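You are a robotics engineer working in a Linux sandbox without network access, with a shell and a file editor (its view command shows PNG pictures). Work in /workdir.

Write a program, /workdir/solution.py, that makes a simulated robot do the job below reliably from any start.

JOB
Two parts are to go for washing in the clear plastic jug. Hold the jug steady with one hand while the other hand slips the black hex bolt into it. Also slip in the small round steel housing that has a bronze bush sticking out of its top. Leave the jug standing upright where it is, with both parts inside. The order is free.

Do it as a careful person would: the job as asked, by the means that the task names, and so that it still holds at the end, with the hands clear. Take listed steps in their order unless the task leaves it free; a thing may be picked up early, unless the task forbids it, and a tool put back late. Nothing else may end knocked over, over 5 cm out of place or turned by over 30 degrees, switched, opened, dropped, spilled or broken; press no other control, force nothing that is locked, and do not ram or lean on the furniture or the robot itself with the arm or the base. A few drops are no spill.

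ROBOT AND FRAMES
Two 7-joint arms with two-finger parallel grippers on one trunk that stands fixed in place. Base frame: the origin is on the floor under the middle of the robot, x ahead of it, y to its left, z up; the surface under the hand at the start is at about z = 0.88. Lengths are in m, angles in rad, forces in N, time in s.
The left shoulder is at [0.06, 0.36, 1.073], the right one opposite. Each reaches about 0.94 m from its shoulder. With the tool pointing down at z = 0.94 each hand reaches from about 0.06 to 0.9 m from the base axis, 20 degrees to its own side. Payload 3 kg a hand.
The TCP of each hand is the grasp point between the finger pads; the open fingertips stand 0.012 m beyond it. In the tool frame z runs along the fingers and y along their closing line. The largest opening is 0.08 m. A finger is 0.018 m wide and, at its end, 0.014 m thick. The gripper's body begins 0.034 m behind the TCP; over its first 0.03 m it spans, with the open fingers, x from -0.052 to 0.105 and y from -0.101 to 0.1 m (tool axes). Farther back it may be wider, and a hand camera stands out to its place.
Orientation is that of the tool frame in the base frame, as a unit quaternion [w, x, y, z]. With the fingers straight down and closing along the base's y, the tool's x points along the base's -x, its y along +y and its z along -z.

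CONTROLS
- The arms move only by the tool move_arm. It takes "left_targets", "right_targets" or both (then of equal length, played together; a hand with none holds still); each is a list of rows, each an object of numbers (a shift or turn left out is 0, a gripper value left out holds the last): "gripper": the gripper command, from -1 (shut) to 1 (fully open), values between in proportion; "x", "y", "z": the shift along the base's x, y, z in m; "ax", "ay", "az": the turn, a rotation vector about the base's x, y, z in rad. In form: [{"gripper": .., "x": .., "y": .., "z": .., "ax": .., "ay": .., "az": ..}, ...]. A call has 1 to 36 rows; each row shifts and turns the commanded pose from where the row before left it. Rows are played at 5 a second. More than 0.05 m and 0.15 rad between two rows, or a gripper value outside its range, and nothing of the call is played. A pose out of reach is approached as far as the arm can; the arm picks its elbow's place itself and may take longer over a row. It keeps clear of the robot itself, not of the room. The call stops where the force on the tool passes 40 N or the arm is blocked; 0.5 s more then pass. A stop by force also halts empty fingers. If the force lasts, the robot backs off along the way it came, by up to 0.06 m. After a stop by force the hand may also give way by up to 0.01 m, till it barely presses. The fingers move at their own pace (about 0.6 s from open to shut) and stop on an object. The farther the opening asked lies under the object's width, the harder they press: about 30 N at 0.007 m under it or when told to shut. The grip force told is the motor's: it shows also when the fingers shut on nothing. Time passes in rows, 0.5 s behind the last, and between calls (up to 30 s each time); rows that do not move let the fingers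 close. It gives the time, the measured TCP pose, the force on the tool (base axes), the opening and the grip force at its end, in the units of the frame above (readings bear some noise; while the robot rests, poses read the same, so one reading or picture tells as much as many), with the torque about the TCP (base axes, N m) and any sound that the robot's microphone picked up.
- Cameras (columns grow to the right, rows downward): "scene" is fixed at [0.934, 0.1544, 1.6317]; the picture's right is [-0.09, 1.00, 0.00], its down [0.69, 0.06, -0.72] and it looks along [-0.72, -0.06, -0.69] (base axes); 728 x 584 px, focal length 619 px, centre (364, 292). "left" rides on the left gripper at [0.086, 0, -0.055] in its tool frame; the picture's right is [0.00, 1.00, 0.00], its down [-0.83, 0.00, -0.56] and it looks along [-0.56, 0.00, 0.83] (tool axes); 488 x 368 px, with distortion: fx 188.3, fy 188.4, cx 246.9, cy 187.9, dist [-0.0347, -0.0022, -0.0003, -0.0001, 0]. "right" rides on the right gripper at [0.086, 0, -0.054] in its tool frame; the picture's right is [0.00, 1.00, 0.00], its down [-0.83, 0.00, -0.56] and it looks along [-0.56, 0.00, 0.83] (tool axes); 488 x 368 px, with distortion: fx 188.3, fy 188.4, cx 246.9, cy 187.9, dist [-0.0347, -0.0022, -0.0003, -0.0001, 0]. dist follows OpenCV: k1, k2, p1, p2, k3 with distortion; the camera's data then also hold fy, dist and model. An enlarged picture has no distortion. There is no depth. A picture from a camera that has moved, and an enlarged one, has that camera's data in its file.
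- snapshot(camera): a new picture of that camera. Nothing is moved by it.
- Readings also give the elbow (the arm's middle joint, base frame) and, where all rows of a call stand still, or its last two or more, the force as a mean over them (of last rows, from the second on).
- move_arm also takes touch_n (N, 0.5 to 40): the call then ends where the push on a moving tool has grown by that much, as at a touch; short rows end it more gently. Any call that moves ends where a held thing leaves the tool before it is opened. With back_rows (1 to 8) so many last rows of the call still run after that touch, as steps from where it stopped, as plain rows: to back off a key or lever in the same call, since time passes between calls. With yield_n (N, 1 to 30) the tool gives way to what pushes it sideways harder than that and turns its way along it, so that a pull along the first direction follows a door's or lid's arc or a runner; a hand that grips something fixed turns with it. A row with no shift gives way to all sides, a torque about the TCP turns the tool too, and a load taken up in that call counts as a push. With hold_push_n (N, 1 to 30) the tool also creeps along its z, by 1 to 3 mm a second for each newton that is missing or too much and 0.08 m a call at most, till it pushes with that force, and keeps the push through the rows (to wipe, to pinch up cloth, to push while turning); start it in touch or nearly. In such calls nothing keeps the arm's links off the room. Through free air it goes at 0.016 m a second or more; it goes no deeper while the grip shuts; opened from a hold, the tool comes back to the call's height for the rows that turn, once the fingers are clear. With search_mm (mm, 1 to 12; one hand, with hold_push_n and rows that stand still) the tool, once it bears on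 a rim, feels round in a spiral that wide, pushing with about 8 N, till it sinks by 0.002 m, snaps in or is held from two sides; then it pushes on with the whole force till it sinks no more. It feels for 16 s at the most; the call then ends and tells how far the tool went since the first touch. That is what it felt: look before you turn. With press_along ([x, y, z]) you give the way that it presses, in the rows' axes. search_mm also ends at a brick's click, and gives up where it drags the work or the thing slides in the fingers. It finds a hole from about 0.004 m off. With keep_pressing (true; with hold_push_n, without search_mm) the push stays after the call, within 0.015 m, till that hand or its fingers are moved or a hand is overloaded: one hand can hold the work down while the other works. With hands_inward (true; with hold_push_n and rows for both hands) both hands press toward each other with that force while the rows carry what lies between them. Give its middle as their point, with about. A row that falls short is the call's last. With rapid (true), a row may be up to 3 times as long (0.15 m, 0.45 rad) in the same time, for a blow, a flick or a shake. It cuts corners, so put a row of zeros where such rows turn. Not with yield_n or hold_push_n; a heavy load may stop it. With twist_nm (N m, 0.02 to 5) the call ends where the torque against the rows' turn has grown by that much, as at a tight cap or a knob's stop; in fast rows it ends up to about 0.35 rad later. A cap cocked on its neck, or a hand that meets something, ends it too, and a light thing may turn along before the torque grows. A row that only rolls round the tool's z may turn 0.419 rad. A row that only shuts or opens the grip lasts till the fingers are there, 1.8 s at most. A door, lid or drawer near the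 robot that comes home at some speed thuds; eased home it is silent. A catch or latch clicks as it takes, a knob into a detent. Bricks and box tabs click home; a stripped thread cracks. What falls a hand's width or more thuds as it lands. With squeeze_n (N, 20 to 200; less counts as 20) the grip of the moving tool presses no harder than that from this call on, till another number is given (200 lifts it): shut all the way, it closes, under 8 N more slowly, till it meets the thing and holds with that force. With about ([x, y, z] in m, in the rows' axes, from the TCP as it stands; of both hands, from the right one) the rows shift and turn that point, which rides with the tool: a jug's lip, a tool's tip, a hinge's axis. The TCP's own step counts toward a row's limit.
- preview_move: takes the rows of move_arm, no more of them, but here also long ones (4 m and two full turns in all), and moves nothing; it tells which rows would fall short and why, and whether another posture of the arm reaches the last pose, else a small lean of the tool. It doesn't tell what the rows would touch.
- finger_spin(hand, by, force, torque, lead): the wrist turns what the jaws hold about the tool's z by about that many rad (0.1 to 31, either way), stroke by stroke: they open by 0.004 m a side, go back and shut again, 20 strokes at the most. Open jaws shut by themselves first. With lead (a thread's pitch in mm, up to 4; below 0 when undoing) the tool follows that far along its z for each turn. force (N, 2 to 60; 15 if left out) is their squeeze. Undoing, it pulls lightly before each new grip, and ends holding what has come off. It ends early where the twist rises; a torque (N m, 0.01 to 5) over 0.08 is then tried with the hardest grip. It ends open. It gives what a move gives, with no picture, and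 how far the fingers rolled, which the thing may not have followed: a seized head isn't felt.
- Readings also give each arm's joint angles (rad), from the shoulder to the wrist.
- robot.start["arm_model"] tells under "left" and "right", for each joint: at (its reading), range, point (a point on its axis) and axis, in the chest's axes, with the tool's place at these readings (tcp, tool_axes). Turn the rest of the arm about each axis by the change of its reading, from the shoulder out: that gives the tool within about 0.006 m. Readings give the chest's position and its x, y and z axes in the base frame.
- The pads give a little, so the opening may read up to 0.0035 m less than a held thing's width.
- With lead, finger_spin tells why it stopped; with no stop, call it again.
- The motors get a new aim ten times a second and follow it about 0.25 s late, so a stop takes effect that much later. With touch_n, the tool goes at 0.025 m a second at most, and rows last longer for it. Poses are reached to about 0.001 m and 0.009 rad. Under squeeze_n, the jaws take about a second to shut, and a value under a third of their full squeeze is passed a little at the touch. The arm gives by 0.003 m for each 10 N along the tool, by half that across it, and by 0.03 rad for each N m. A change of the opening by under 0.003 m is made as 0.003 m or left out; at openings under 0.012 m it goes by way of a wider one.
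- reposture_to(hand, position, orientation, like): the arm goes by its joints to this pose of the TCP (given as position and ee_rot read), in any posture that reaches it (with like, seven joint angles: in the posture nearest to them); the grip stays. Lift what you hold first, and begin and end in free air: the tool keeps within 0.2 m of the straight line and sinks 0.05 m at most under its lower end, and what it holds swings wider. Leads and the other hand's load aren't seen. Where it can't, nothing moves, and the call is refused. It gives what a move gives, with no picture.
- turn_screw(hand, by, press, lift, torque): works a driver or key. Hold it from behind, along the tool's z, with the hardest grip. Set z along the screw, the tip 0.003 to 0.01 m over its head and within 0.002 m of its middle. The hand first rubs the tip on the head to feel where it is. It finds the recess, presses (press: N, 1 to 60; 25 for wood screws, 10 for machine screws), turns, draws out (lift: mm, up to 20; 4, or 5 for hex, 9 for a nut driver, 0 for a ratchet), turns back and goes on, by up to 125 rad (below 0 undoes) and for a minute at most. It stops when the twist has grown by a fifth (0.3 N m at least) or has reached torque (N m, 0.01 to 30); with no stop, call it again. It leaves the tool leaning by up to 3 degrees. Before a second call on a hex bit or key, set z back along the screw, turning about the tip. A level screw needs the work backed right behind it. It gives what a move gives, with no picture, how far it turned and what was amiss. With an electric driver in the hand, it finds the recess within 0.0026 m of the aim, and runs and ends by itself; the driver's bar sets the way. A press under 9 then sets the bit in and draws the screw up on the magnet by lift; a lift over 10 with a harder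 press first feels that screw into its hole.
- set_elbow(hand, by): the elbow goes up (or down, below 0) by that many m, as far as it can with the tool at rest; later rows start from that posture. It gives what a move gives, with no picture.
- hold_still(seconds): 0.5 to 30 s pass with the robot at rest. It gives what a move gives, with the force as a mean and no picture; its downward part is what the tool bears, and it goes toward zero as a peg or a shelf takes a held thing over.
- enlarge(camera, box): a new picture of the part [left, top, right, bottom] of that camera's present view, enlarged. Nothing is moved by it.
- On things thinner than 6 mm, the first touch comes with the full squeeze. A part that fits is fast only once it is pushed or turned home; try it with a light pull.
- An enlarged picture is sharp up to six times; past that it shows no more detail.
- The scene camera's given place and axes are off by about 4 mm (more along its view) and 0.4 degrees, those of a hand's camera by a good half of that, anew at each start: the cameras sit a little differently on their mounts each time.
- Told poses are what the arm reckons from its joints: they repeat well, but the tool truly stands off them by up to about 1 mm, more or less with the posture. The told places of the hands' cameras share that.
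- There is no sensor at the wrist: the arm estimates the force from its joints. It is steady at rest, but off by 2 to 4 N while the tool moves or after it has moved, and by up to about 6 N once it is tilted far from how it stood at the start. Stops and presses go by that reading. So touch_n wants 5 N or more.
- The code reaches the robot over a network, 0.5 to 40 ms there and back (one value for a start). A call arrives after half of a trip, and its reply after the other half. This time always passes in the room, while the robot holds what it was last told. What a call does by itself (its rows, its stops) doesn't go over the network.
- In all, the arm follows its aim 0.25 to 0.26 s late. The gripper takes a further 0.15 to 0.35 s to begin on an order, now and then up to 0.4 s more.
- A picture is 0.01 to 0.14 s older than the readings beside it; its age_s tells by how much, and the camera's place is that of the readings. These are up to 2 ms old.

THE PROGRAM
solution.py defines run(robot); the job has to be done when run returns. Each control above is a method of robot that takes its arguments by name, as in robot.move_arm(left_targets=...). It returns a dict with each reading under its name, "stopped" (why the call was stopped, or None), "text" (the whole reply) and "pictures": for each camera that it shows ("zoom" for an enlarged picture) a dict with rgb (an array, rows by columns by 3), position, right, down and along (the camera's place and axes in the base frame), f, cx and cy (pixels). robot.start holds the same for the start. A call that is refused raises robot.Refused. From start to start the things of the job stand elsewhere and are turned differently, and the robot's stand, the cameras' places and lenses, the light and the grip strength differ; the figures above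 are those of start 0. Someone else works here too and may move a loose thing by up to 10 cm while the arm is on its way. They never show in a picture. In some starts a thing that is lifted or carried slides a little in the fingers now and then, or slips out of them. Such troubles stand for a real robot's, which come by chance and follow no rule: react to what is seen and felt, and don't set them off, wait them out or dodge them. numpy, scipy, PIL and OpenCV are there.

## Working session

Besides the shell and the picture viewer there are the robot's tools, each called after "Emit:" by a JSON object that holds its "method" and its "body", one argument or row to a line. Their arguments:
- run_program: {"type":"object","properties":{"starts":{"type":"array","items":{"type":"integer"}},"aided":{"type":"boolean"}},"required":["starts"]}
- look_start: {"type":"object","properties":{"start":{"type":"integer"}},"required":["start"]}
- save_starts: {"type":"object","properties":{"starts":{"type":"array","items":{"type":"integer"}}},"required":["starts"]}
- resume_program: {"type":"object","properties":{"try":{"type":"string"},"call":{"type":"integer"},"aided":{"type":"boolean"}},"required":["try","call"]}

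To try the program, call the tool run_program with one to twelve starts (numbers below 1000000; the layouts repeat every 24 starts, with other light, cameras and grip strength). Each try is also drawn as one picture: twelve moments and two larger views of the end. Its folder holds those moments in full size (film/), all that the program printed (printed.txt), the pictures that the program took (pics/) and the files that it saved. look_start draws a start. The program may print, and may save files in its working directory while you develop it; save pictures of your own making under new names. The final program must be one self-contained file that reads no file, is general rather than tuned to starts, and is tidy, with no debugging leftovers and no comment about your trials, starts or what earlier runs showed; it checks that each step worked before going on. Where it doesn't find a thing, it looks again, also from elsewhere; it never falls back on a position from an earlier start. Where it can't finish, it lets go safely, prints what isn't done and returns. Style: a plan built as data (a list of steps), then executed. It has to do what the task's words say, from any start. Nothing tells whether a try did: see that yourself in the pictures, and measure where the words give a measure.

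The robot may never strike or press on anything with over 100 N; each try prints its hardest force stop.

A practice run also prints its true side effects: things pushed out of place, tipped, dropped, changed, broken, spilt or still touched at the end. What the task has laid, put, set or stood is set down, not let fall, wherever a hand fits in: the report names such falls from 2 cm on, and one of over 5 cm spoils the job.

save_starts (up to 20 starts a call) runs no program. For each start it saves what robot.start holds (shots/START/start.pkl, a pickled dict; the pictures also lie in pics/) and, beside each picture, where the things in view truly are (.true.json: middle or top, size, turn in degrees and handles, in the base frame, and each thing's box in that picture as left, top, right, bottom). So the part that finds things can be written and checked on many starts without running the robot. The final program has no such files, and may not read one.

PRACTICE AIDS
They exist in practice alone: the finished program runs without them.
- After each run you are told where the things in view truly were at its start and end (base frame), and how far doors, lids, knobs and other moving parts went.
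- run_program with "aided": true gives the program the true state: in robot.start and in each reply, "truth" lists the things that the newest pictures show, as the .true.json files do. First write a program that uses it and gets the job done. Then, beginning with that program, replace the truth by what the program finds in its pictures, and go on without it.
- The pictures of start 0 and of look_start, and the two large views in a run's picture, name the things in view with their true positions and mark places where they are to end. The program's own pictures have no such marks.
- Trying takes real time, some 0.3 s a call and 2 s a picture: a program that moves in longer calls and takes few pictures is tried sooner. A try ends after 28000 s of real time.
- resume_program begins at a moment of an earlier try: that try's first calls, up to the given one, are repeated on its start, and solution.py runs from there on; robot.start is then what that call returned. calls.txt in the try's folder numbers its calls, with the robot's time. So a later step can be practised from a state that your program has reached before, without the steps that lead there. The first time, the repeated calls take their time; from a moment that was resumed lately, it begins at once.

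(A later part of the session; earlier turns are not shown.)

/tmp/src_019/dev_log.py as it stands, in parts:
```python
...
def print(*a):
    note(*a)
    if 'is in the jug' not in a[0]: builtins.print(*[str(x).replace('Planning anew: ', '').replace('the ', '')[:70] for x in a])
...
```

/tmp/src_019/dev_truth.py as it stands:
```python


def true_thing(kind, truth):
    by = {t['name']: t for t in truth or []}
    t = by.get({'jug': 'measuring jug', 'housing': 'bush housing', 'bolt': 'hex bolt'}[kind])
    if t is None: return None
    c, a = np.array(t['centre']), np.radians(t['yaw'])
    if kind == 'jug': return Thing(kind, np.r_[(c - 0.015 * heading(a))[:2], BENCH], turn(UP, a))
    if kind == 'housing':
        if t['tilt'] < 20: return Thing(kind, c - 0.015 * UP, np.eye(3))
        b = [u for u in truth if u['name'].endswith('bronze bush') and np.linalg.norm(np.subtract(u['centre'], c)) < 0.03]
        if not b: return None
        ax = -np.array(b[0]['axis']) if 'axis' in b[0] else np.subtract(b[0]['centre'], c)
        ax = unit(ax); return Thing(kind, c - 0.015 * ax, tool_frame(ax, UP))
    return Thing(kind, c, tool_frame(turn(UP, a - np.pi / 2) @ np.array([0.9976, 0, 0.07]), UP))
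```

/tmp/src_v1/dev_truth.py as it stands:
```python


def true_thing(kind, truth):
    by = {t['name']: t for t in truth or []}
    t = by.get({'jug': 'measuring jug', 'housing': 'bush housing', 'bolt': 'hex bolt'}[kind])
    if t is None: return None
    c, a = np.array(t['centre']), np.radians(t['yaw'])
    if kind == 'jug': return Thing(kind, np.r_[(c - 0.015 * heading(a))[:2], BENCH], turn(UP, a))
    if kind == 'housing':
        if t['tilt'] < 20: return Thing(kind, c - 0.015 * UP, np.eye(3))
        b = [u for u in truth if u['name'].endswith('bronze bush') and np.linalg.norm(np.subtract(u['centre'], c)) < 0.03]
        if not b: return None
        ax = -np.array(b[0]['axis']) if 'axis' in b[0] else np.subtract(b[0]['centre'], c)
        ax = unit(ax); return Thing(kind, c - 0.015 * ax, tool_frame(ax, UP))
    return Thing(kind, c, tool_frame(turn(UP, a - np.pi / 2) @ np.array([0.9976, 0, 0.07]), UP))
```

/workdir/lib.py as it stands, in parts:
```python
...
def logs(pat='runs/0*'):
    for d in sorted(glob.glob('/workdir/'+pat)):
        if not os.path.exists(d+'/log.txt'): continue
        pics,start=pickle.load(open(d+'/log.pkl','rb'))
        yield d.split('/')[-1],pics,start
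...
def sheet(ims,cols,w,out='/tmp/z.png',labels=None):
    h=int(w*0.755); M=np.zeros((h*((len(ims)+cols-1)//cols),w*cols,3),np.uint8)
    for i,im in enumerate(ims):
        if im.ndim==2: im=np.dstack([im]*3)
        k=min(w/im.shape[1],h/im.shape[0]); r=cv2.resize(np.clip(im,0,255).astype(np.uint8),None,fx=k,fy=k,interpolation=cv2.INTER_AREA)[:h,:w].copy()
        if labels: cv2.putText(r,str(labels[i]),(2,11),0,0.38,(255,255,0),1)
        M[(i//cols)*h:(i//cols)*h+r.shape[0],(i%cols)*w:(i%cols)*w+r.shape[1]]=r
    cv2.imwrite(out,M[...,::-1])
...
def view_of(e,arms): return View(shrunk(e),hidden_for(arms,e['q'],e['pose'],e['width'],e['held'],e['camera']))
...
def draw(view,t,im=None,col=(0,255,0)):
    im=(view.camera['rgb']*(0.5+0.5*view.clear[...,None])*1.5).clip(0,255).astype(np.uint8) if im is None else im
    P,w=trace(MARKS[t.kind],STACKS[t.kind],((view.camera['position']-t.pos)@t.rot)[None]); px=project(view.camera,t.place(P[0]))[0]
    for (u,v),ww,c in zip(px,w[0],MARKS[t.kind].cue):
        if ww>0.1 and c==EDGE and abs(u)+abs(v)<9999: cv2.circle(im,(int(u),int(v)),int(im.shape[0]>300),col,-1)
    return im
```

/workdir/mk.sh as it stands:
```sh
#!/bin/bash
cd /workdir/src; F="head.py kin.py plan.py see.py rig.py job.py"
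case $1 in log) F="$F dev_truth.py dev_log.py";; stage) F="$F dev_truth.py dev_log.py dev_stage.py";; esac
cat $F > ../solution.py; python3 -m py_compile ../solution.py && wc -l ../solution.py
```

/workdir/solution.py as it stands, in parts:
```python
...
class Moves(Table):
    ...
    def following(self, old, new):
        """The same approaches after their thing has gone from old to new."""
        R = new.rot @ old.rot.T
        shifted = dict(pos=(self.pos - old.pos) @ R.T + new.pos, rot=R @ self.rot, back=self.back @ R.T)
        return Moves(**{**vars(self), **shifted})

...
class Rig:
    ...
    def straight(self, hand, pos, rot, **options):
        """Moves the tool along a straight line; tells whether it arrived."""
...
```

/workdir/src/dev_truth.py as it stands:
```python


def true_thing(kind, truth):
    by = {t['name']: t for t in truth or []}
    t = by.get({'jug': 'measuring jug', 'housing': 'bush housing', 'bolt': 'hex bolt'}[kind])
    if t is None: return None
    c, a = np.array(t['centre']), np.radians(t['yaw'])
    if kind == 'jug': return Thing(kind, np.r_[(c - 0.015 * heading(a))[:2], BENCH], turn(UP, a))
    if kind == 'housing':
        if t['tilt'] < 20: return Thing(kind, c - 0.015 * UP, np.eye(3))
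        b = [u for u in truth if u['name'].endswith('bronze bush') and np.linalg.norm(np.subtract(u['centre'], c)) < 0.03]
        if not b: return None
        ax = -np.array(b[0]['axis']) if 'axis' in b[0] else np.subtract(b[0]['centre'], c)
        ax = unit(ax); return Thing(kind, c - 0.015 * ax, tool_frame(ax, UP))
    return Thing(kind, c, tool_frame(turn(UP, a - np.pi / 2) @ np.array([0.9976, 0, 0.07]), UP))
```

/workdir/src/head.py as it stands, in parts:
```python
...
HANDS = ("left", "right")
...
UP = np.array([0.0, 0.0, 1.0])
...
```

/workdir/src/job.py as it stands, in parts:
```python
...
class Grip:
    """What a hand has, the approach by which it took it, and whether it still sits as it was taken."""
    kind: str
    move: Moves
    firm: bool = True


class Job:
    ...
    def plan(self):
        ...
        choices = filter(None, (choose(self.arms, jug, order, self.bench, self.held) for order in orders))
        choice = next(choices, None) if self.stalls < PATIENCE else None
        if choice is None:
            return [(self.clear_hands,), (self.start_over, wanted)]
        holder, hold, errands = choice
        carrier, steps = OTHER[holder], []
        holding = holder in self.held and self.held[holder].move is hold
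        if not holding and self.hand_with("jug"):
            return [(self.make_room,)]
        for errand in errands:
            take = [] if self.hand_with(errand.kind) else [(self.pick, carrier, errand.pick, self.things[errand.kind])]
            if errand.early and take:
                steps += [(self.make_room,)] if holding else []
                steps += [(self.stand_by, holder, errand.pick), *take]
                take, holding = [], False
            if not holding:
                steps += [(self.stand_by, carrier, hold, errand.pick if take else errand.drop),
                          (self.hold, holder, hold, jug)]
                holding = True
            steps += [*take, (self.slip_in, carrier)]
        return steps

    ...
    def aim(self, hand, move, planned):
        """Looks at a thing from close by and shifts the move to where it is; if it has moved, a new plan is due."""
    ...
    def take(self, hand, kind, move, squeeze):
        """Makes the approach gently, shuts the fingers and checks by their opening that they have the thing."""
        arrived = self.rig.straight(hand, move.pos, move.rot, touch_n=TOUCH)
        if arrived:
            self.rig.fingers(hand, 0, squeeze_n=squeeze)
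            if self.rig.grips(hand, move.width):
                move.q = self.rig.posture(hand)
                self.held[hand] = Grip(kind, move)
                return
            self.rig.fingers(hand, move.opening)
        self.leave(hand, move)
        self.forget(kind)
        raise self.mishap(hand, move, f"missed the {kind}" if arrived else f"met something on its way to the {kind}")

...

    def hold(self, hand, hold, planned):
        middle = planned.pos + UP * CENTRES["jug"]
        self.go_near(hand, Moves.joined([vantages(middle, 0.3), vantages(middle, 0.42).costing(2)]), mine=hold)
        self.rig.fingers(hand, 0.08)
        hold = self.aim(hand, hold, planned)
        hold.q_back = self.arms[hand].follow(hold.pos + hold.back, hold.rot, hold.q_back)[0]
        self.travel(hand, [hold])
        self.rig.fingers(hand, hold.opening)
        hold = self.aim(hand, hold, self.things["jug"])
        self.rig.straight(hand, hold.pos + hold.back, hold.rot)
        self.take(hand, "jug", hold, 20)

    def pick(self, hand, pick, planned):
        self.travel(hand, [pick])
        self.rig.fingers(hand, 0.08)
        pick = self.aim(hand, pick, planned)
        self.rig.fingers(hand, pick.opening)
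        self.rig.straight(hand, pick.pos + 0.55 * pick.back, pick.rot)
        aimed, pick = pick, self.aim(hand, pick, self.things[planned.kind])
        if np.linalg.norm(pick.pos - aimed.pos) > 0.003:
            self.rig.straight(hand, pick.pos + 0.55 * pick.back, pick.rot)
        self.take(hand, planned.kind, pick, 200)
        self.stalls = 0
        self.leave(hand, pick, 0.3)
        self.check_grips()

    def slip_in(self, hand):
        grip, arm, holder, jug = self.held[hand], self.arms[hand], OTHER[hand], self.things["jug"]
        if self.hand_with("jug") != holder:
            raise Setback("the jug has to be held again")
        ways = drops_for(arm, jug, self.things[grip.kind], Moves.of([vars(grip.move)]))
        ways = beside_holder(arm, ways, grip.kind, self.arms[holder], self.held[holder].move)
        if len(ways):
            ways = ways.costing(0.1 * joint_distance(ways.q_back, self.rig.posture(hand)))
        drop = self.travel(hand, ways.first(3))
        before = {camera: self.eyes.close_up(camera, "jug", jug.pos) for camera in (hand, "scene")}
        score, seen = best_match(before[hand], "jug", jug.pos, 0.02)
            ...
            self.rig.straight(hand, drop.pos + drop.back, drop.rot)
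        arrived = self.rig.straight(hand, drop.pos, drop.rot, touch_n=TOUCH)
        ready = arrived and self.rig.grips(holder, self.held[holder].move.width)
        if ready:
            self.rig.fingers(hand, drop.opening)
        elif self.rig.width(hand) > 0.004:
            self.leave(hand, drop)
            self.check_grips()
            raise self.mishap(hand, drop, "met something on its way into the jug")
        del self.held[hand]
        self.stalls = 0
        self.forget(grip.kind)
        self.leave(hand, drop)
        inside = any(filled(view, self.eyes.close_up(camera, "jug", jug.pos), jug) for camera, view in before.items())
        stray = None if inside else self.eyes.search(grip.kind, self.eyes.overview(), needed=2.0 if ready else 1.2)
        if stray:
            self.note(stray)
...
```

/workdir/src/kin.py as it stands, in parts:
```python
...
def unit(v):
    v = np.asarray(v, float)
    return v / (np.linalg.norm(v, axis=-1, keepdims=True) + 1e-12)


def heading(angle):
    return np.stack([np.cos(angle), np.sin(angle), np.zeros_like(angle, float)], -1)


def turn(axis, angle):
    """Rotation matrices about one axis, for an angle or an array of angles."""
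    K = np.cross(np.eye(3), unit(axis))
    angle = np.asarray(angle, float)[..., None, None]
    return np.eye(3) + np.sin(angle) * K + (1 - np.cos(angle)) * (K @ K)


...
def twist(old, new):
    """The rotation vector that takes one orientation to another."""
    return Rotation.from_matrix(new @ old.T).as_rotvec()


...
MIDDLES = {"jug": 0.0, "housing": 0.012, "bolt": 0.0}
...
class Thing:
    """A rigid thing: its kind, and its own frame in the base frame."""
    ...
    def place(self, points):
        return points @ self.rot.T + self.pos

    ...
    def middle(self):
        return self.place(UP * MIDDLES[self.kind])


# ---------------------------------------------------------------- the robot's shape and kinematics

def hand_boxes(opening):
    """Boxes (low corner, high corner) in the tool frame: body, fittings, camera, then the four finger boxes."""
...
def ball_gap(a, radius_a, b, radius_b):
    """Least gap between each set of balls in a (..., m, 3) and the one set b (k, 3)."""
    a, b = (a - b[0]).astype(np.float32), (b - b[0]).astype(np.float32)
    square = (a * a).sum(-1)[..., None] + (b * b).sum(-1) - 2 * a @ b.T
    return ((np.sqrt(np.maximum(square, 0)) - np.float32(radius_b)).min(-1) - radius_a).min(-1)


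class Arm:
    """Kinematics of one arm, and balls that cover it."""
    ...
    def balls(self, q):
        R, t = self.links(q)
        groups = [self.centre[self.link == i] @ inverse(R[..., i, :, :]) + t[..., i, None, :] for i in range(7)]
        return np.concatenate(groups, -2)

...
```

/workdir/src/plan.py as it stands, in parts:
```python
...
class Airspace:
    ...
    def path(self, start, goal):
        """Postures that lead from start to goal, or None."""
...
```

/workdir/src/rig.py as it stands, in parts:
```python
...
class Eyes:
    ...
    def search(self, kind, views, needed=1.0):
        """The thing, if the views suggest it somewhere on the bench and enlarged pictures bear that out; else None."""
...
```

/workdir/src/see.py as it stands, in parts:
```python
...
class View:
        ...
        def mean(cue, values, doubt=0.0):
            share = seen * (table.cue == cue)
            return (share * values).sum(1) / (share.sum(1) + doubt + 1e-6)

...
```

```bash
cd /workdir; export OMP_NUM_THREADS=1; grep -n "jug" runs/023_start118/log.txt | grep "truth\|take\|see jug right\|see jug drop" | cut -c1-140; cat > /tmp/g.py <<'EOF'
exec(open('/workdir/lib.py').read())
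for name,pics,st in logs('runs/023_start118'):
    arms={h:Arm(st,h) for h in HANDS}; ims=[]; lab=[]
    for n in (56,91,94,104):
        e=[p for p in pics if p['n']==n][0]; v=view_of(e,arms); t=true_thing('jug',e['truth'])
        ims.append(draw(v,t)); lab.append(n)
        L=arms['left'].balls(e['q']['left']); R=arms['right'].balls(e['q']['right']); print(n,ball_gap(L,arms['left'].radius,R,arms['right'].radius),e['pose']['left'][0],e['pose']['left'][1][:,2])
    sheet(ims,2,488,labels=lab)
EOF
python3 /tmp/g.py
```

```text
4:      truth measuring jug [0.523, -0.118, 0.952] 6.0 0 after hold_still
9:      see jug right d0.54 0.58 err 4 1 off 5 at [ 0.512 -0.12   0.88 ] [0.99 0.12 0.  ] c7
23:      see jug right d0.38 0.58 err 2 0 off 2 at [ 0.509 -0.118  0.88 ] [0.99 0.11 0.  ] c17
24:      see jug right d0.29 0.49 err 7 0 off 2 at [ 0.501 -0.122  0.88 ] [0.99 0.11 0.  ] c21
25:[47s c22] take right jug pos[ 0.596 -0.111  0.992] z[-0.5   0.07 -0.87] w0.022 c0.5
28:      truth measuring jug [0.523, -0.12, 0.953] 4.0 0 after reposture_to
57:      see jug drop d0.28 0.47 err 2 1 off 7 at [ 0.509 -0.12   0.88 ] [1.   0.08 0.  ] c57
62:      see jug drop d0.26 0.47 err 1 0 off 1 at [ 0.508 -0.119  0.88 ] [1.   0.08 0.  ] c63
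74:      see jug right d0.36 0.49 err 6 0 off 1 at [ 0.502 -0.12   0.88 ] [1.   0.07 0.  ] c91
75:      see jug right d0.28 0.51 err 8 2 off 6 at [ 0.5   -0.121  0.88 ] [1.  0.1 0. ] c94
76:[158s c95] take right jug pos[ 0.587 -0.114  0.992] z[-0.49  0.07 -0.87] w0.022 c0.5
77:      truth measuring jug [0.522, -0.118, 0.953] 0.0 1 after move_arm
83:      see jug right d0.28 0.46 err 8 13 off 2 at [ 0.499 -0.119  0.88 ] [ 0.97 -0.23  0.  ] c104
87:      see jug right d0.35 0.34 err 100 86 off 88 at [ 0.41  -0.093  0.88 ] [ 0.06 -1.    0.  ] c106
92:      see jug right d0.38 0.56 err 8 1 off 3 at [ 0.499 -0.119  0.88 ] [1.   0.02 0.  ] c113
103:      see jug right d0.35 0.49 err 4 0 off 8 at [ 0.504 -0.12   0.88 ] [1. 0. 0.] c119
104:      see jug right d0.28 0.54 err 1 0 off 4 at [ 0.508 -0.119  0.88 ] [1.   0.01 0.  ] c124
105:[198s c125] take right jug pos[ 0.604 -0.118  0.992] z[-0.69  0.17 -0.71] w0.022 c0.5
108:      see jug drop d0.23 0.47 err 3 1 off 0 at [ 0.51  -0.118  0.88 ] [1. 0. 0.] c132
56 0.05869722610712051 [ 0.4779 -0.1083  1.0948] [ 0.22286727 -0.13379243 -0.96562403]
91 0.26983093237876893 [0.4572 0.2783 0.9247] [-0.25113316 -0.05691104 -0.96627805]
94 0.2560785593986511 [0.4572 0.2783 0.9247] [-0.25113316 -0.05691104 -0.96627805]
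104 0.2516425731182098 [0.4573 0.2783 0.9247] [-0.25113316 -0.05691104 -0.96627805]
```

View /tmp/z.png

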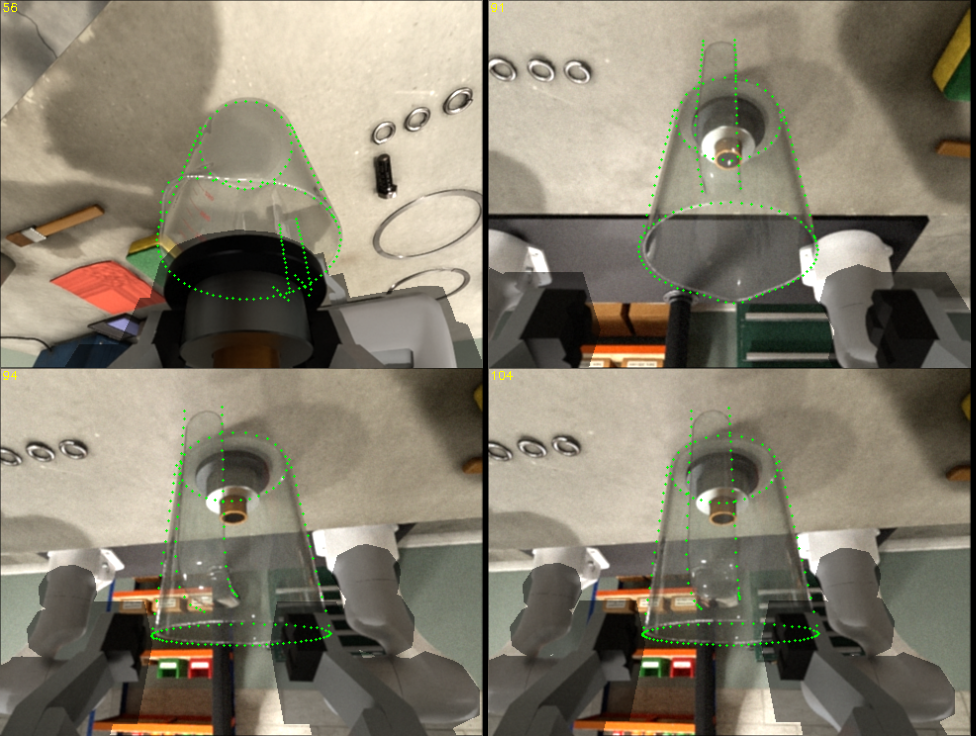

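```bash
cd /workdir; export OMP_NUM_THREADS=1; cat > /tmp/j.py <<'EOF'
exec(open('/workdir/lib.py').read())
import re
rows=[]
for d in sorted(glob.glob('runs/01[4-8]*')+glob.glob('runs/02[03]*')):
    if not os.path.exists(d+'/log.txt'): continue
    L=open(d+'/log.txt').read().split('\n'); looks=[]; true=None
    for i,l in enumerate(L):
        m=re.search(r'truth measuring jug \[(.*?)\] (\S+)',l)
        if m: a=np.radians(float(m[2])); true=(np.array(eval('['+m[1]+']'))-0.015*heading(a),a)
        m=re.search(r'see jug (left|right) d(\S+) (\S+) err .* at \[(.*?)\] \[(.*?)\]',l)
        if m: p=np.array(m[4].split(),float); h=np.array(m[5].split(),float); looks.append((p+0.0955*unit(h)-true[0]-0.0955*heading(true[1]))@turn(UP,true[1])*1000)
        if re.search(r'take \w+ jug',l) and len(looks)>1: rows.append(np.r_[looks[-2][:2],looks[-1][:2]])
R=np.array(rows); print(len(R))
for name,E in (('far',R[:,:2]),('near',R[:,2:]),('mean',(R[:,:2]+R[:,2:])/2)):
    print(name,'mean',E.mean(0).round(1),'sd',E.std(0).round(1),'min',E.min(0).round(1),'max',E.max(0).round(1))
EOF
python3 /tmp/j.py
```

```text
65
far mean [-0.8  0.1] sd [2.2 2.3] min [-6.  -4.6] max [4.  6.1]
near mean [-0.9  0.1] sd [3.4 3.5] min [ -9.  -22.1] max [4.  8.2]
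mean mean [-0.8  0.1] sd [2.3 2.3] min [ -7.  -12.1] max [3.6 4.9]
```

```bash
cd /workdir; export OMP_NUM_THREADS=1; sed -i 's/rows.append(np.r_\[looks\[-2\]\[:2\],looks\[-1\]\[:2\]\])/rows.append(np.r_[looks[-2][:2],looks[-1][:2]]); np.abs(rows[-1]).max()>6.5 and print(d,rows[-1].round(0),L[i-1][:80],"|",L[i+1][:60])/' /tmp/j.py; python3 /tmp/j.py
python3 - <<'EOF'
s=open('src/job.py').read()
s=s.replace('''    """What a hand has, the approach by which it took it, and whether it still sits as it was taken."""
    kind: str
    move: Moves
    firm: bool = True
''','''    """What a hand has, where that was seen, the approach by which it took it, and whether it still sits as taken."""
    kind: str
    seen: Thing
    move: Moves
    firm: bool = True
''')
s=s.replace("self.held[hand] = Grip(kind, move)","self.held[hand] = Grip(kind, self.things[kind], move)")
s=s.replace('''            return [(self.make_room,)]
        for errand in errands:''','''            return [(self.make_room,)]
        aimed_at = self.held[holder].seen if holding else jug
        for errand in errands:''').replace("(self.hold, holder, hold, jug)]","(self.hold, holder, hold, aimed_at)]")
s=s.replace('''    def hold(self, hand, hold, planned):
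        middle''','''    def hold(self, hand, hold, planned):
        """Looks at the jug from above and from the beginning of the approach, and takes it midway between the two."""
        middle''').replace('''        hold = self.aim(hand, hold, self.things["jug"])
        self.rig.straight(hand, hold.pos + hold.back, hold.rot)
''','''        first_look = self.things["jug"]
        self.aim(hand, hold, first_look)
        self.things["jug"] = first_look.midway(self.things["jug"])
        hold = hold.following(first_look, self.things["jug"])
        self.rig.straight(hand, hold.pos + hold.back, hold.rot)
''')
s=s.replace('''    def pick(self, hand, pick, planned):
''','''    def pick(self, hand, pick, planned):
        """Looks at a part twice on the way down, takes it and lifts it clear of the bench."""
''').replace('''    def slip_in(self, hand):
''','''    def slip_in(self, hand):
        """Lowers the part as deep into the held jug as the hand fits, lets it go and looks whether it is inside."""
''')
s=s.replace('f"met something on its way to the {kind}"','f"did not get to the {kind}"').replace('"met something on its way into the jug"','"did not get into the jug"')
open('src/job.py','w').write(s)
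s=open('src/kin.py').read()
s=s.replace('''        return self.place(UP * MIDDLES[self.kind])
''','''        return self.place(UP * MIDDLES[self.kind])

    def midway(self, other):
        half_turn = Rotation.from_rotvec(twist(self.rot, other.rot) / 2).as_matrix()
        return Thing(self.kind, (self.pos + other.pos) / 2, half_turn @ self.rot)
'''.replace("half_turn","halfway"))
open('src/kin.py','w').write(s)
EOF
./mk.sh; awk 'length>120{print NR": "$0}' solution.py; grep -n "Grip(" src/*.py
```

```text
runs/015_start26 [-5.  2. -9.  1.]       see jug left d0.28 0.54 err 9 1 off 6 at [ 0.743 -0.044  0.88 ] [-1.   -0. |       truth measuring jug [0.72, -0.044, 0.952] 180.0 0 afte
runs/015_start26 [-6.  4. -8.  1.]       see jug left d0.28 0.50 err 8 1 off 6 at [ 0.742 -0.041  0.88 ] [-1.   -0. |       truth measuring jug [0.72, -0.042, 0.952] 180.0 0 afte
runs/017_start46 [ 0.  5. -8.  2.]       see jug right d0.29 0.56 err 8 1 off 3 at [ 0.5   -0.121  0.88 ] [0.99 0.1 |      width 0.0216 17.3
runs/017_start46 [-4. -1. -8.  0.]       see jug right d0.28 0.54 err 8 1 off 4 at [ 0.5   -0.122  0.88 ] [1.  0.1  |      width 0.0216 17.4
runs/020_start38 [ -2.  -2.   1. -22.]       see jug scene d1.27 0.75 err 11 0 off 3 at [ 0.508 -0.105  0.88 ] [0.74 0. |      width 0.0222 17.5
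runs/020_start47 [-0. -1.  3.  8.]       see jug left d0.22 0.44 err 3 5 off 1 at [ 0.778 -0.221  0.88 ] [1.   0.01 |       truth measuring jug [0.79, -0.217, 0.953] -2.0 0 after
runs/023_start118 [ 1.  2. -7. -1.]       see jug right d0.29 0.49 err 7 0 off 2 at [ 0.501 -0.122  0.88 ] [0.99 0.1 |      width 0.022 17.9
runs/023_start118 [-6.  1. -8.  3.]       see jug right d0.28 0.51 err 8 2 off 6 at [ 0.5   -0.121  0.88 ] [1.  0.1  |       truth measuring jug [0.522, -0.118, 0.953] 0.0 1 after
65
far mean [-0.8  0.1] sd [2.2 2.3] min [-6.  -4.6] max [4.  6.1]
near mean [-0.9  0.1] sd [3.4 3.5] min [ -9.  -22.1] max [4.  8.2]
mean mean [-0.8  0.1] sd [2.3 2.3] min [ -7.  -12.1] max [3.6 4.9]
1786 ../solution.py
src/job.py:239:                self.held[hand] = Grip(kind, self.things[kind], move)
```

Emit:
{"method": "run_program", "body": {
  "starts": [142,146,124,125,126,127,128,129]
}}

```text
start 142: the program ran to its end; ended at 173 s after 99 calls; force stops 0; side effects: none; picture: runs/024_start142/film.png
truly, at the start (base frame, m): measuring jug middle [0.523, -0.119, 0.952], turned 5.0 degrees; hex bolt middle [0.612, 0.002, 0.888], turned 89.0 degrees; bush housing middle [0.454, 0.089, 0.895], turned 37.0 degrees; scouring sponge middle [0.6, -0.325, 0.896]; left bronze bush middle [0.454, 0.089, 0.913], slid to 0.0 (shut 0.0, open 0.016); lock washer middle [0.567, 0.161, 0.883], turned 147.0 degrees; lock washer middle [0.567, 0.133, 0.883], turned 178.0 degrees; lock washer middle [0.565, 0.103, 0.883], turned -142.0 degrees; lock washer middle [0.564, 0.069, 0.883], turned 75.0 degrees; long shaft key middle [0.574, 0.348, 0.893], turned 89.0 degrees
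truly, at the end (base frame, m): measuring jug middle [0.523, -0.12, 0.952], turned 4.0 degrees; hex bolt middle [0.538, -0.094, 0.937], turned -140.0 degrees; bush housing middle [0.507, -0.115, 0.899], turned 6.0 degrees; oil brush middle [0.47, -0.412, 0.884], turned -98.0 degrees; lock washer middle [0.564, 0.037, 0.883], turned 22.0 degrees; lock washer middle [0.564, 0.069, 0.883], turned 75.0 degrees; scouring sponge middle [0.6, -0.325, 0.896]; lock washer middle [0.562, 0.007, 0.883], turned -35.0 degrees; lock washer middle [0.565, 0.103, 0.883], turned -142.0 degrees; retaining ring middle [0.746, 0.046, 0.881], turned 90.0 degrees; lock washer middle [0.567, 0.133, 0.883], turned 178.0 degrees; lock washer middle [0.567, 0.161, 0.883], turned 147.0 degrees; left bronze bush middle [0.507, -0.115, 0.917], slid to 0.0 (shut 0.0, open 0.016); back-up plate middle [0.722, 0.239, 0.887], turned 90.0 degrees; oil pot middle [0.46, -0.59, 0.917], turned 90.0 degrees; red shop rag middle [0.632, -0.497, 0.883], its own corners [[0.704, -0.586, 0.883], [0.72, -0.429, 0.883], [0.564, -0.412, 0.886], [0.548, -0.568, 0.883]], 100% lying open
truly, parts that move: left bronze bush slides from 0 (shut) to 16 (open) mm: 0 at the start, 0 to 0 on the way, 0 at the end
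Planning anew: the left hand did not get into the jug.
Planning anew: the left hand was stopped on its way.
Planning anew: the left hand has no free way.
The housing is in the jug.
The bolt is in the jug.

start 146: the program ran to its end; ended at 269 s after 161 calls; force stops 0; side effects: none; picture: runs/024_start146/film.png
truly, at the start (base frame, m): measuring jug middle [0.719, -0.045, 0.952], turned -180.0 degrees; hex bolt middle [0.562, 0.052, 0.888], turned 89.0 degrees; bush housing middle [0.421, -0.103, 0.895], turned 100.0 degrees; scouring sponge middle [0.55, -0.275, 0.896]; left bronze bush middle [0.421, -0.103, 0.913], slid to 0.0 (shut 0.0, open 0.016); lock washer middle [0.517, 0.184, 0.883], turned 178.0 degrees; lock washer middle [0.517, 0.212, 0.883], turned 147.0 degrees; lock washer middle [0.514, 0.153, 0.883], turned -142.0 degrees; lock washer middle [0.514, 0.119, 0.883], turned 75.0 degrees; back-up plate middle [0.672, 0.289, 0.887], turned 90.0 degrees; lock washer middle [0.514, 0.087, 0.883], turned 22.0 degrees; oil brush middle [0.42, -0.362, 0.884], turned -98.0 degrees; lock washer middle [0.512, 0.057, 0.883], turned -35.0 degrees; retaining ring middle [0.696, 0.096, 0.881], turned 90.0 degrees; long shaft key middle [0.524, 0.398, 0.893], turned 89.0 degrees; red shop rag middle [0.582, -0.447, 0.883], its own corners [[0.655, -0.536, 0.883], [0.67, -0.379, 0.883], [0.514, -0.361, 0.886], [0.498, -0.517, 0.883]], 100% lying open
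truly, at the end (base frame, m): measuring jug middle [0.719, -0.046, 0.952], turned 179.0 degrees; hex bolt middle [0.736, -0.045, 0.936], turned 45.0 degrees; bush housing middle [0.733, -0.042, 0.899], turned 158.0 degrees; lock washer middle [0.514, 0.153, 0.883], turned -142.0 degrees; lock washer middle [0.514, 0.119, 0.883], turned 75.0 degrees; lock washer middle [0.517, 0.184, 0.883], turned 178.0 degrees; scouring sponge middle [0.55, -0.275, 0.896]; lock washer middle [0.517, 0.212, 0.883], turned 147.0 degrees; lock washer middle [0.514, 0.087, 0.883], turned 22.0 degrees; lock washer middle [0.512, 0.057, 0.883], turned -35.0 degrees; red shop rag middle [0.582, -0.447, 0.883], its own corners [[0.655, -0.536, 0.883], [0.67, -0.379, 0.883], [0.514, -0.361, 0.886], [0.498, -0.517, 0.883]], 100% lying open; retaining ring middle [0.696, 0.096, 0.881], turned 90.0 degrees; check scale middle [0.863, -0.38, 0.914], turned 90.0 degrees; back-up plate middle [0.672, 0.289, 0.887], turned 90.0 degrees; left bronze bush middle [0.733, -0.042, 0.917], slid to 0.0 (shut 0.0, open 0.016); oil brush middle [0.42, -0.362, 0.884], turned -98.0 degrees
truly, parts that move: left bronze bush slides from 0 (shut) to 16 (open) mm: 0 at the start, 0 to 0 on the way, 0 at the end
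Planning anew: the housing has slipped from the right hand.
Planning anew: the housing has slipped from the right hand.
Planning anew: the housing has slipped from the right hand.
The housing is in the jug.
The bolt is in the jug.

start 124: the program ran to its end; ended at 177 s after 109 calls; force stops 0; side effects: none; picture: runs/024_start124/film.png
truly, at the start (base frame, m): measuring jug middle [0.549, -0.038, 0.952], turned 162.0 degrees; hex bolt middle [0.662, 0.102, 0.888], turned 89.0 degrees; bush housing middle [0.533, 0.294, 0.895], turned -160.0 degrees; left bronze bush middle [0.533, 0.294, 0.913], slid to 0.0 (shut 0.0, open 0.016); long shaft key middle [0.624, 0.448, 0.893], turned 89.0 degrees; lock washer middle [0.617, 0.262, 0.883], turned 147.0 degrees; lock washer middle [0.617, 0.234, 0.883], turned 178.0 degrees; scouring sponge middle [0.65, -0.225, 0.896]
truly, at the end (base frame, m): measuring jug middle [0.549, -0.037, 0.952], turned 163.0 degrees; hex bolt middle [0.552, -0.01, 0.899], turned -75.0 degrees; bush housing middle [0.558, -0.042, 0.899], turned -153.0 degrees; degreaser spray trigger middle [0.49, -0.659, 1.06], turned to -0.0 degrees (shut 0.0, open 20.0); oil brush middle [0.52, -0.312, 0.884], turned -98.0 degrees; lock washer middle [0.614, 0.137, 0.883], turned 22.0 degrees; lock washer middle [0.614, 0.169, 0.883], turned 75.0 degrees; oil pot middle [0.51, -0.49, 0.917], turned 90.0 degrees; lock washer middle [0.612, 0.108, 0.883], turned -35.0 degrees; lock washer middle [0.614, 0.203, 0.883], turned -142.0 degrees; lock washer middle [0.617, 0.234, 0.883], turned 178.0 degrees; lock washer middle [0.617, 0.262, 0.883], turned 147.0 degrees; left bronze bush middle [0.558, -0.042, 0.917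], slid to 0.0 (shut 0.0, open 0.016); degreaser spray middle [0.5, -0.63, 0.992], turned 70.0 degrees; retaining ring middle [0.796, 0.146, 0.881], turned 90.0 degrees; scouring sponge middle [0.65, -0.225, 0.896]
truly, parts that move: left bronze bush slides from 0 (shut) to 16 (open) mm: 0 at the start, 0 to 0 on the way, 0 at the end; degreaser spray trigger turns from 0 (shut) to 20 (open) degrees: -0 at the start, -0 to -0 on the way, -0 at the end
Planning anew: the left hand does not see the housing in its place.
Planning anew: the housing has slipped from the left hand.
The housing is in the jug.
The bolt is in the jug.

start 125: the program ran to its end; ended at 147 s after 89 calls; force stops 0; side effects: none; picture: runs/024_start125/film.png
truly, at the start (base frame, m): measuring jug middle [0.424, -0.045, 0.952], turned -73.0 degrees; hex bolt middle [0.562, 0.102, 0.888], turned 89.0 degrees; bush housing middle [0.603, -0.002, 0.895], turned 99.0 degrees; lock washer middle [0.517, 0.261, 0.883], turned 147.0 degrees; lock washer middle [0.517, 0.233, 0.883], turned 178.0 degrees; lock washer middle [0.515, 0.203, 0.883], turned -142.0 degrees; lock washer middle [0.514, 0.169, 0.883], turned 75.0 degrees; lock washer middle [0.514, 0.137, 0.883], turned 22.0 degrees; lock washer middle [0.512, 0.107, 0.883], turned -35.0 degrees; back-up plate middle [0.672, 0.339, 0.887], turned 90.0 degrees; long shaft key middle [0.524, 0.448, 0.893], turned 89.0 degrees; scouring sponge middle [0.55, -0.225, 0.896]; retaining ring middle [0.696, 0.146, 0.881], turned 90.0 degrees
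truly, at the end (base frame, m): measuring jug middle [0.424, -0.046, 0.952], turned -72.0 degrees; hex bolt middle [0.453, -0.049, 0.936], turned 60.0 degrees; bush housing middle [0.417, -0.031, 0.899], turned 81.0 degrees; left bronze bush middle [0.417, -0.031, 0.917], slid to 0.0 (shut 0.0, open 0.016); scouring sponge middle [0.55, -0.225, 0.896]; lock washer middle [0.517, 0.261, 0.883], turned 147.0 degrees; lock washer middle [0.517, 0.233, 0.883], turned 178.0 degrees; lock washer middle [0.515, 0.203, 0.883], turned -142.0 degrees; lock washer middle [0.514, 0.169, 0.883], turned 75.0 degrees; lock washer middle [0.514, 0.137, 0.883], turned 22.0 degrees; lock washer middle [0.512, 0.107, 0.883], turned -35.0 degrees; oil brush middle [0.42, -0.312, 0.884], turned -98.0 degrees; long shaft key middle [0.524, 0.448, 0.893], turned 89.0 degrees; back-up plate middle [0.672, 0.339, 0.887], turned 90.0 degrees; retaining ring middle [0.696, 0.146, 0.881], turned 90.0 degrees; red shop rag middle [0.582, -0.397, 0.883], its own corners [[0.654, -0.486, 0.883], [0.67, -0.329, 0.883], [0.514, -0.312, 0.886], [0.498, -0.468, 0.883]], 100% lying open
truly, parts that move: left bronze bush slides from 0 (shut) to 16 (open) mm: 0 at the start, 0 to 0 on the way, 0 at the end; scale tare key slides from 0 (shut) to 2 (open) mm: -0 at the start, -0 to -0 on the way, -0 at the end
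Planning anew: the housing is not where it was.
Planning anew: the left hand does not see the housing in its place.
The housing is in the jug.
The bolt is in the jug.

start 126: the program ran to its end; ended at 114 s after 74 calls; force stops 0; side effects: none; picture: runs/024_start126/film.png
truly, at the start (base frame, m): measuring jug middle [0.717, -0.114, 0.952], turned -14.0 degrees; hex bolt middle [0.662, 0.002, 0.888], turned 89.0 degrees; bush housing middle [0.487, 0.159, 0.895], turned 83.0 degrees; scouring sponge middle [0.65, -0.325, 0.896]; left bronze bush middle [0.487, 0.159, 0.913], slid to 0.0 (shut 0.0, open 0.016); oil brush middle [0.52, -0.412, 0.884], turned -98.0 degrees; lock washer middle [0.617, 0.161, 0.883], turned 147.0 degrees; long shaft key middle [0.624, 0.348, 0.893], turned 89.0 degrees; lock washer middle [0.617, 0.133, 0.883], turned 178.0 degrees; lock washer middle [0.615, 0.103, 0.883], turned -142.0 degrees
truly, at the end (base frame, m): measuring jug middle [0.715, -0.13, 0.952], turned -3.0 degrees; hex bolt middle [0.689, -0.159, 0.898], turned -142.0 degrees; bush housing middle [0.702, -0.126, 0.899], turned 87.0 degrees; left bronze bush middle [0.702, -0.126, 0.917], slid to 0.0 (shut 0.0, open 0.016); scouring sponge middle [0.65, -0.325, 0.896]; lock washer middle [0.617, 0.161, 0.883], turned 147.0 degrees; lock washer middle [0.617, 0.133, 0.883], turned 178.0 degrees; lock washer middle [0.615, 0.103, 0.883], turned -142.0 degrees; lock washer middle [0.614, 0.069, 0.883], turned 75.0 degrees; lock washer middle [0.614, 0.037, 0.883], turned 22.0 degrees; lock washer middle [0.612, 0.007, 0.883], turned -35.0 degrees; back-up plate middle [0.772, 0.239, 0.887], turned 90.0 degrees; long shaft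 key middle [0.624, 0.348, 0.893], turned 89.0 degrees; retaining ring middle [0.796, 0.046, 0.881], turned 90.0 degrees; oil brush middle [0.52, -0.412, 0.884], turned -98.0 degrees; red shop rag middle [0.682, -0.497, 0.883], its own corners [[0.754, -0.586, 0.883], [0.77, -0.429, 0.883], [0.614, -0.412, 0.886], [0.598, -0.568, 0.883]], 100% lying open
truly, parts that move: left bronze bush slides from 0 (shut) to 16 (open) mm: 0 at the start, 0 to 0 on the way, 0 at the end
The housing is in the jug.
The bolt is in the jug.

start 127: the program ran to its end; ended at 162 s after 98 calls; force stops 0; side effects: none; picture: runs/024_start127/film.png
truly, at the start (base frame, m): measuring jug middle [0.73, -0.115, 0.952], turned 179.0 degrees; hex bolt middle [0.612, 0.052, 0.888], turned 89.0 degrees; bush housing middle [0.418, 0.128, 0.895], turned -45.0 degrees; left bronze bush middle [0.418, 0.128, 0.913], slid to 0.0 (shut 0.0, open 0.016); lock washer middle [0.565, 0.153, 0.883], turned -142.0 degrees; lock washer middle [0.564, 0.119, 0.883], turned 75.0 degrees; lock washer middle [0.567, 0.183, 0.883], turned 178.0 degrees; lock washer middle [0.567, 0.211, 0.883], turned 147.0 degrees; lock washer middle [0.564, 0.087, 0.883], turned 22.0 degrees; lock washer middle [0.562, 0.057, 0.883], turned -35.0 degrees
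truly, at the end (base frame, m): measuring jug middle [0.73, -0.116, 0.952], turned 180.0 degrees; hex bolt middle [0.787, -0.121, 0.917], turned 138.0 degrees; bush housing middle [0.743, -0.116, 0.899], turned -76.0 degrees; scouring sponge middle [0.6, -0.275, 0.896]; lock washer middle [0.562, 0.057, 0.883], turned -35.0 degrees; lock washer middle [0.564, 0.087, 0.883], turned 22.0 degrees; red shop rag middle [0.632, -0.447, 0.883], its own corners [[0.704, -0.536, 0.883], [0.72, -0.379, 0.883], [0.564, -0.362, 0.886], [0.548, -0.518, 0.883]], 100% lying open; lock washer middle [0.564, 0.119, 0.883], turned 75.0 degrees; retaining ring middle [0.746, 0.096, 0.881], turned 90.0 degrees; left bronze bush middle [0.743, -0.116, 0.917], slid to 0.0 (shut 0.0, open 0.016); lock washer middle [0.565, 0.153, 0.883], turned -142.0 degrees; lock washer middle [0.567, 0.183, 0.883], turned 178.0 degrees; oil brush middle [0.47, -0.362, 0.884], turned -98.0 degrees; lock washer middle [0.567, 0.211, 0.883], turned 147.0 degrees; check scale middle [0.912, -0.38, 0.914], turned 90.0 degrees; oil pot middle [0.46, -0.54, 0.917], turned 90.0 degrees
truly, parts that move: left bronze bush slides from 0 (shut) to 16 (open) mm: 0 at the start, 0 to 0 on the way, 0 at the end; degreaser spray trigger turns from 0 (shut) to 20 (open) degrees: -0 at the start, -0 to -0 on the way, -0 at the end; scale tare key slides from 0 (shut) to 2 (open) mm: -0 at the start, -0 to -0 on the way, -0 at the end; scale power key slides from 0 (shut) to 2 (open) mm: -0 at the start, -0 to -0 on the way, -0 at the end
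The housing is in the jug.
The bolt is in the jug.

start 128: the program ran to its end; ended at 153 s after 94 calls; force stops 0; side effects: none; picture: runs/024_start128/film.png
truly, at the start (base frame, m): measuring jug middle [0.47, -0.045, 0.952], turned 78.0 degrees; hex bolt middle [0.612, 0.102, 0.888], turned 89.0 degrees; bush housing middle [0.496, 0.333, 0.895], turned -49.0 degrees; scouring sponge middle [0.6, -0.225, 0.896]; left bronze bush middle [0.496, 0.333, 0.913], slid to 0.0 (shut 0.0, open 0.016); long shaft key middle [0.574, 0.448, 0.893], turned 89.0 degrees; oil brush middle [0.47, -0.312, 0.884], turned -98.0 degrees; lock washer middle [0.567, 0.261, 0.883], turned 147.0 degrees; back-up plate middle [0.722, 0.339, 0.887], turned 90.0 degrees
truly, at the end (base frame, m): measuring jug middle [0.471, -0.046, 0.952], turned 76.0 degrees; hex bolt middle [0.455, -0.055, 0.936], turned 37.0 degrees; bush housing middle [0.463, -0.056, 0.899], turned -81.0 degrees; red shop rag middle [0.632, -0.397, 0.883], its own corners [[0.704, -0.486, 0.883], [0.72, -0.329, 0.883], [0.564, -0.312, 0.886], [0.548, -0.468, 0.883]], 100% lying open; lock washer middle [0.564, 0.137, 0.883], turned 22.0 degrees; lock washer middle [0.564, 0.169, 0.883], turned 75.0 degrees; lock washer middle [0.562, 0.107, 0.883], turned -35.0 degrees; lock washer middle [0.565, 0.203, 0.883], turned -142.0 degrees; degreaser spray middle [0.45, -0.63, 0.992], turned 70.0 degrees; lock washer middle [0.567, 0.233, 0.883], turned 178.0 degrees; oil pot middle [0.46, -0.49, 0.917], turned 90.0 degrees; ink pad middle [0.77, -0.53, 0.888], turned 180.0 degrees; left bronze bush middle [0.463, -0.056, 0.917], slid to 0.0 (shut 0.0, open 0.016); lock washer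 middle [0.567, 0.261, 0.883], turned 147.0 degrees; heater yoke middle [0.864, -0.74, 1.095], turned to 0.0 degrees (shut 0.0, open 110.0); scouring sponge middle [0.6, -0.225, 0.896]
truly, parts that move: left bronze bush slides from 0 (shut) to 16 (open) mm: 0 at the start, 0 to 0 on the way, 0 at the end; degreaser spray trigger turns from 0 (shut) to 20 (open) degrees: -0 at the start, -0 to -0 on the way, -0 at the end; heater yoke turns from 0 (shut) to 110 (open) degrees: 0 at the start, 0 to 0 on the way, 0 at the end
Planning anew: the housing has slipped from the left hand.
The housing is in the jug.
The bolt is in the jug.

start 129: the program ran to its end; ended at 139 s after 84 calls; force stops 0; side effects: none; picture: runs/024_start129/film.png
truly, at the start (base frame, m): measuring jug middle [0.595, -0.1, 0.952], turned -173.0 degrees; hex bolt middle [0.612, 0.052, 0.888], turned 89.0 degrees; bush housing middle [0.457, 0.303, 0.895], turned -145.0 degrees; left bronze bush middle [0.457, 0.303, 0.913], slid to 0.0 (shut 0.0, open 0.016); scouring sponge middle [0.6, -0.275, 0.896]
truly, at the end (base frame, m): measuring jug middle [0.594, -0.102, 0.952], turned -173.0 degrees; hex bolt middle [0.644, -0.096, 0.91], turned -48.0 degrees; bush housing middle [0.601, -0.105, 0.899], turned -122.0 degrees; scouring sponge middle [0.6, -0.275, 0.896]; lock washer middle [0.564, 0.153, 0.883], turned -142.0 degrees; lock washer middle [0.567, 0.184, 0.883], turned 178.0 degrees; lock washer middle [0.564, 0.119, 0.883], turned 75.0 degrees; lock washer middle [0.567, 0.212, 0.883], turned 147.0 degrees; lock washer middle [0.564, 0.087, 0.883], turned 22.0 degrees; left bronze bush middle [0.601, -0.105, 0.917], slid to 0.0 (shut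 0.0, open 0.016); oil brush middle [0.47, -0.362, 0.884], turned -98.0 degrees; retaining ring middle [0.746, 0.096, 0.881], turned 90.0 degrees; lock washer middle [0.562, 0.058, 0.883], turned -35.0 degrees; back-up plate middle [0.722, 0.289, 0.887], turned 90.0 degrees; long shaft key middle [0.574, 0.398, 0.893], turned 89.0 degrees; red shop rag middle [0.632, -0.447, 0.883], its own corners [[0.705, -0.536, 0.883], [0.72, -0.379, 0.883], [0.564, -0.361, 0.886], [0.548, -0.517, 0.883]], 100% lying open
truly, parts that move: left bronze bush slides from 0 (shut) to 16 (open) mm: 0 at the start, 0 to 0 on the way, 0 at the end
Planning anew: the left hand does not see the housing in its place.
The housing is in the jug.
The bolt is in the jug.
```

```bash
cd /workdir; cp solution.py good_024.txt; ./mk.sh log
```

```text
1864 ../solution.py
```

Emit:
{"method": "run_program", "body": {
  "starts": [126,142],
  "aided": true
}}

```text
start 126: the program ran to its end; ended at 142 s after 93 calls; force stops 0; side effects: none; picture: runs/025_start126/film.png
truly, at the start (base frame, m): measuring jug middle [0.717, -0.114, 0.952], turned -14.0 degrees; hex bolt middle [0.662, 0.002, 0.888], turned 89.0 degrees; bush housing middle [0.487, 0.159, 0.895], turned 83.0 degrees; scouring sponge middle [0.65, -0.325, 0.896]; left bronze bush middle [0.487, 0.159, 0.913], slid to 0.0 (shut 0.0, open 0.016); oil brush middle [0.52, -0.412, 0.884], turned -98.0 degrees; lock washer middle [0.617, 0.161, 0.883], turned 147.0 degrees; long shaft key middle [0.624, 0.348, 0.893], turned 89.0 degrees; lock washer middle [0.617, 0.133, 0.883], turned 178.0 degrees; lock washer middle [0.615, 0.103, 0.883], turned -142.0 degrees
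truly, at the end (base frame, m): measuring jug middle [0.716, -0.127, 0.952], turned -5.0 degrees; hex bolt middle [0.687, -0.12, 0.936], turned 66.0 degrees; bush housing middle [0.701, -0.124, 0.899], turned 83.0 degrees; left bronze bush middle [0.701, -0.124, 0.917], slid to 0.0 (shut 0.0, open 0.016); scouring sponge middle [0.65, -0.325, 0.896]; lock washer middle [0.617, 0.161, 0.883], turned 147.0 degrees; lock washer middle [0.617, 0.133, 0.883], turned 178.0 degrees; lock washer middle [0.615, 0.103, 0.883], turned -142.0 degrees; lock washer middle [0.614, 0.069, 0.883], turned 75.0 degrees; lock washer middle [0.614, 0.037, 0.883], turned 22.0 degrees; lock washer middle [0.612, 0.007, 0.883], turned -35.0 degrees; back-up plate middle [0.772, 0.239, 0.887], turned 90.0 degrees; long shaft key middle [0.624, 0.348, 0.893], turned 89.0 degrees; retaining ring middle [0.796, 0.046, 0.881], turned 90.0 degrees; oil brush middle [0.52, -0.412, 0.884], turned -98.0 degrees; red shop rag middle [0.682, -0.497, 0.883], its own corners [[0.754, -0.586, 0.883], [0.77, -0.429, 0.883], [0.614, -0.412, 0.886], [0.598, -0.568, 0.883]], 100% lying open
truly, parts that move: left bronze bush slides from 0 (shut) to 16 (open) mm: 0 at the start, 0 to 0 on the way, 0 at the end
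housing has slipped from left hand.
cpu 50 real 217 MB 462 finished True

start 142: the program ran to its end; ended at 159 s after 97 calls; force stops 0; side effects: none; picture: runs/025_start142/film.png
truly, at the start (base frame, m): measuring jug middle [0.523, -0.119, 0.952], turned 5.0 degrees; hex bolt middle [0.612, 0.002, 0.888], turned 89.0 degrees; bush housing middle [0.454, 0.089, 0.895], turned 37.0 degrees; scouring sponge middle [0.6, -0.325, 0.896]; left bronze bush middle [0.454, 0.089, 0.913], slid to 0.0 (shut 0.0, open 0.016); lock washer middle [0.567, 0.161, 0.883], turned 147.0 degrees; lock washer middle [0.567, 0.133, 0.883], turned 178.0 degrees; lock washer middle [0.565, 0.103, 0.883], turned -142.0 degrees; lock washer middle [0.564, 0.069, 0.883], turned 75.0 degrees; long shaft key middle [0.574, 0.348, 0.893], turned 89.0 degrees
truly, at the end (base frame, m): measuring jug middle [0.523, -0.121, 0.952], turned 4.0 degrees; hex bolt middle [0.512, -0.147, 0.944], turned 96.0 degrees; bush housing middle [0.508, -0.113, 0.899], turned 9.0 degrees; left bronze bush middle [0.508, -0.113, 0.917], slid to 0.0 (shut 0.0, open 0.016); long shaft key middle [0.574, 0.348, 0.893], turned 89.0 degrees; lock washer middle [0.567, 0.161, 0.883], turned 147.0 degrees; lock washer middle [0.567, 0.133, 0.883], turned 178.0 degrees; lock washer middle [0.565, 0.103, 0.883], turned -142.0 degrees; back-up plate middle [0.722, 0.239, 0.887], turned 90.0 degrees; scouring sponge middle [0.6, -0.325, 0.896]; lock washer middle [0.562, 0.007, 0.883], turned -35.0 degrees; lock washer middle [0.564, 0.069, 0.883], turned 75.0 degrees; lock washer middle [0.564, 0.037, 0.883], turned 22.0 degrees; retaining ring middle [0.746, 0.046, 0.881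], turned 90.0 degrees; flanged taper bushing middle [0.728, 0.45, 0.919], turned 90.0 degrees
truly, parts that move: left bronze bush slides from 0 (shut) to 16 (open) mm: 0 at the start, 0 to 0 on the way, 0 at the end
left hand did not get into jug.
cpu 46 real 225 MB 441 finished True
```

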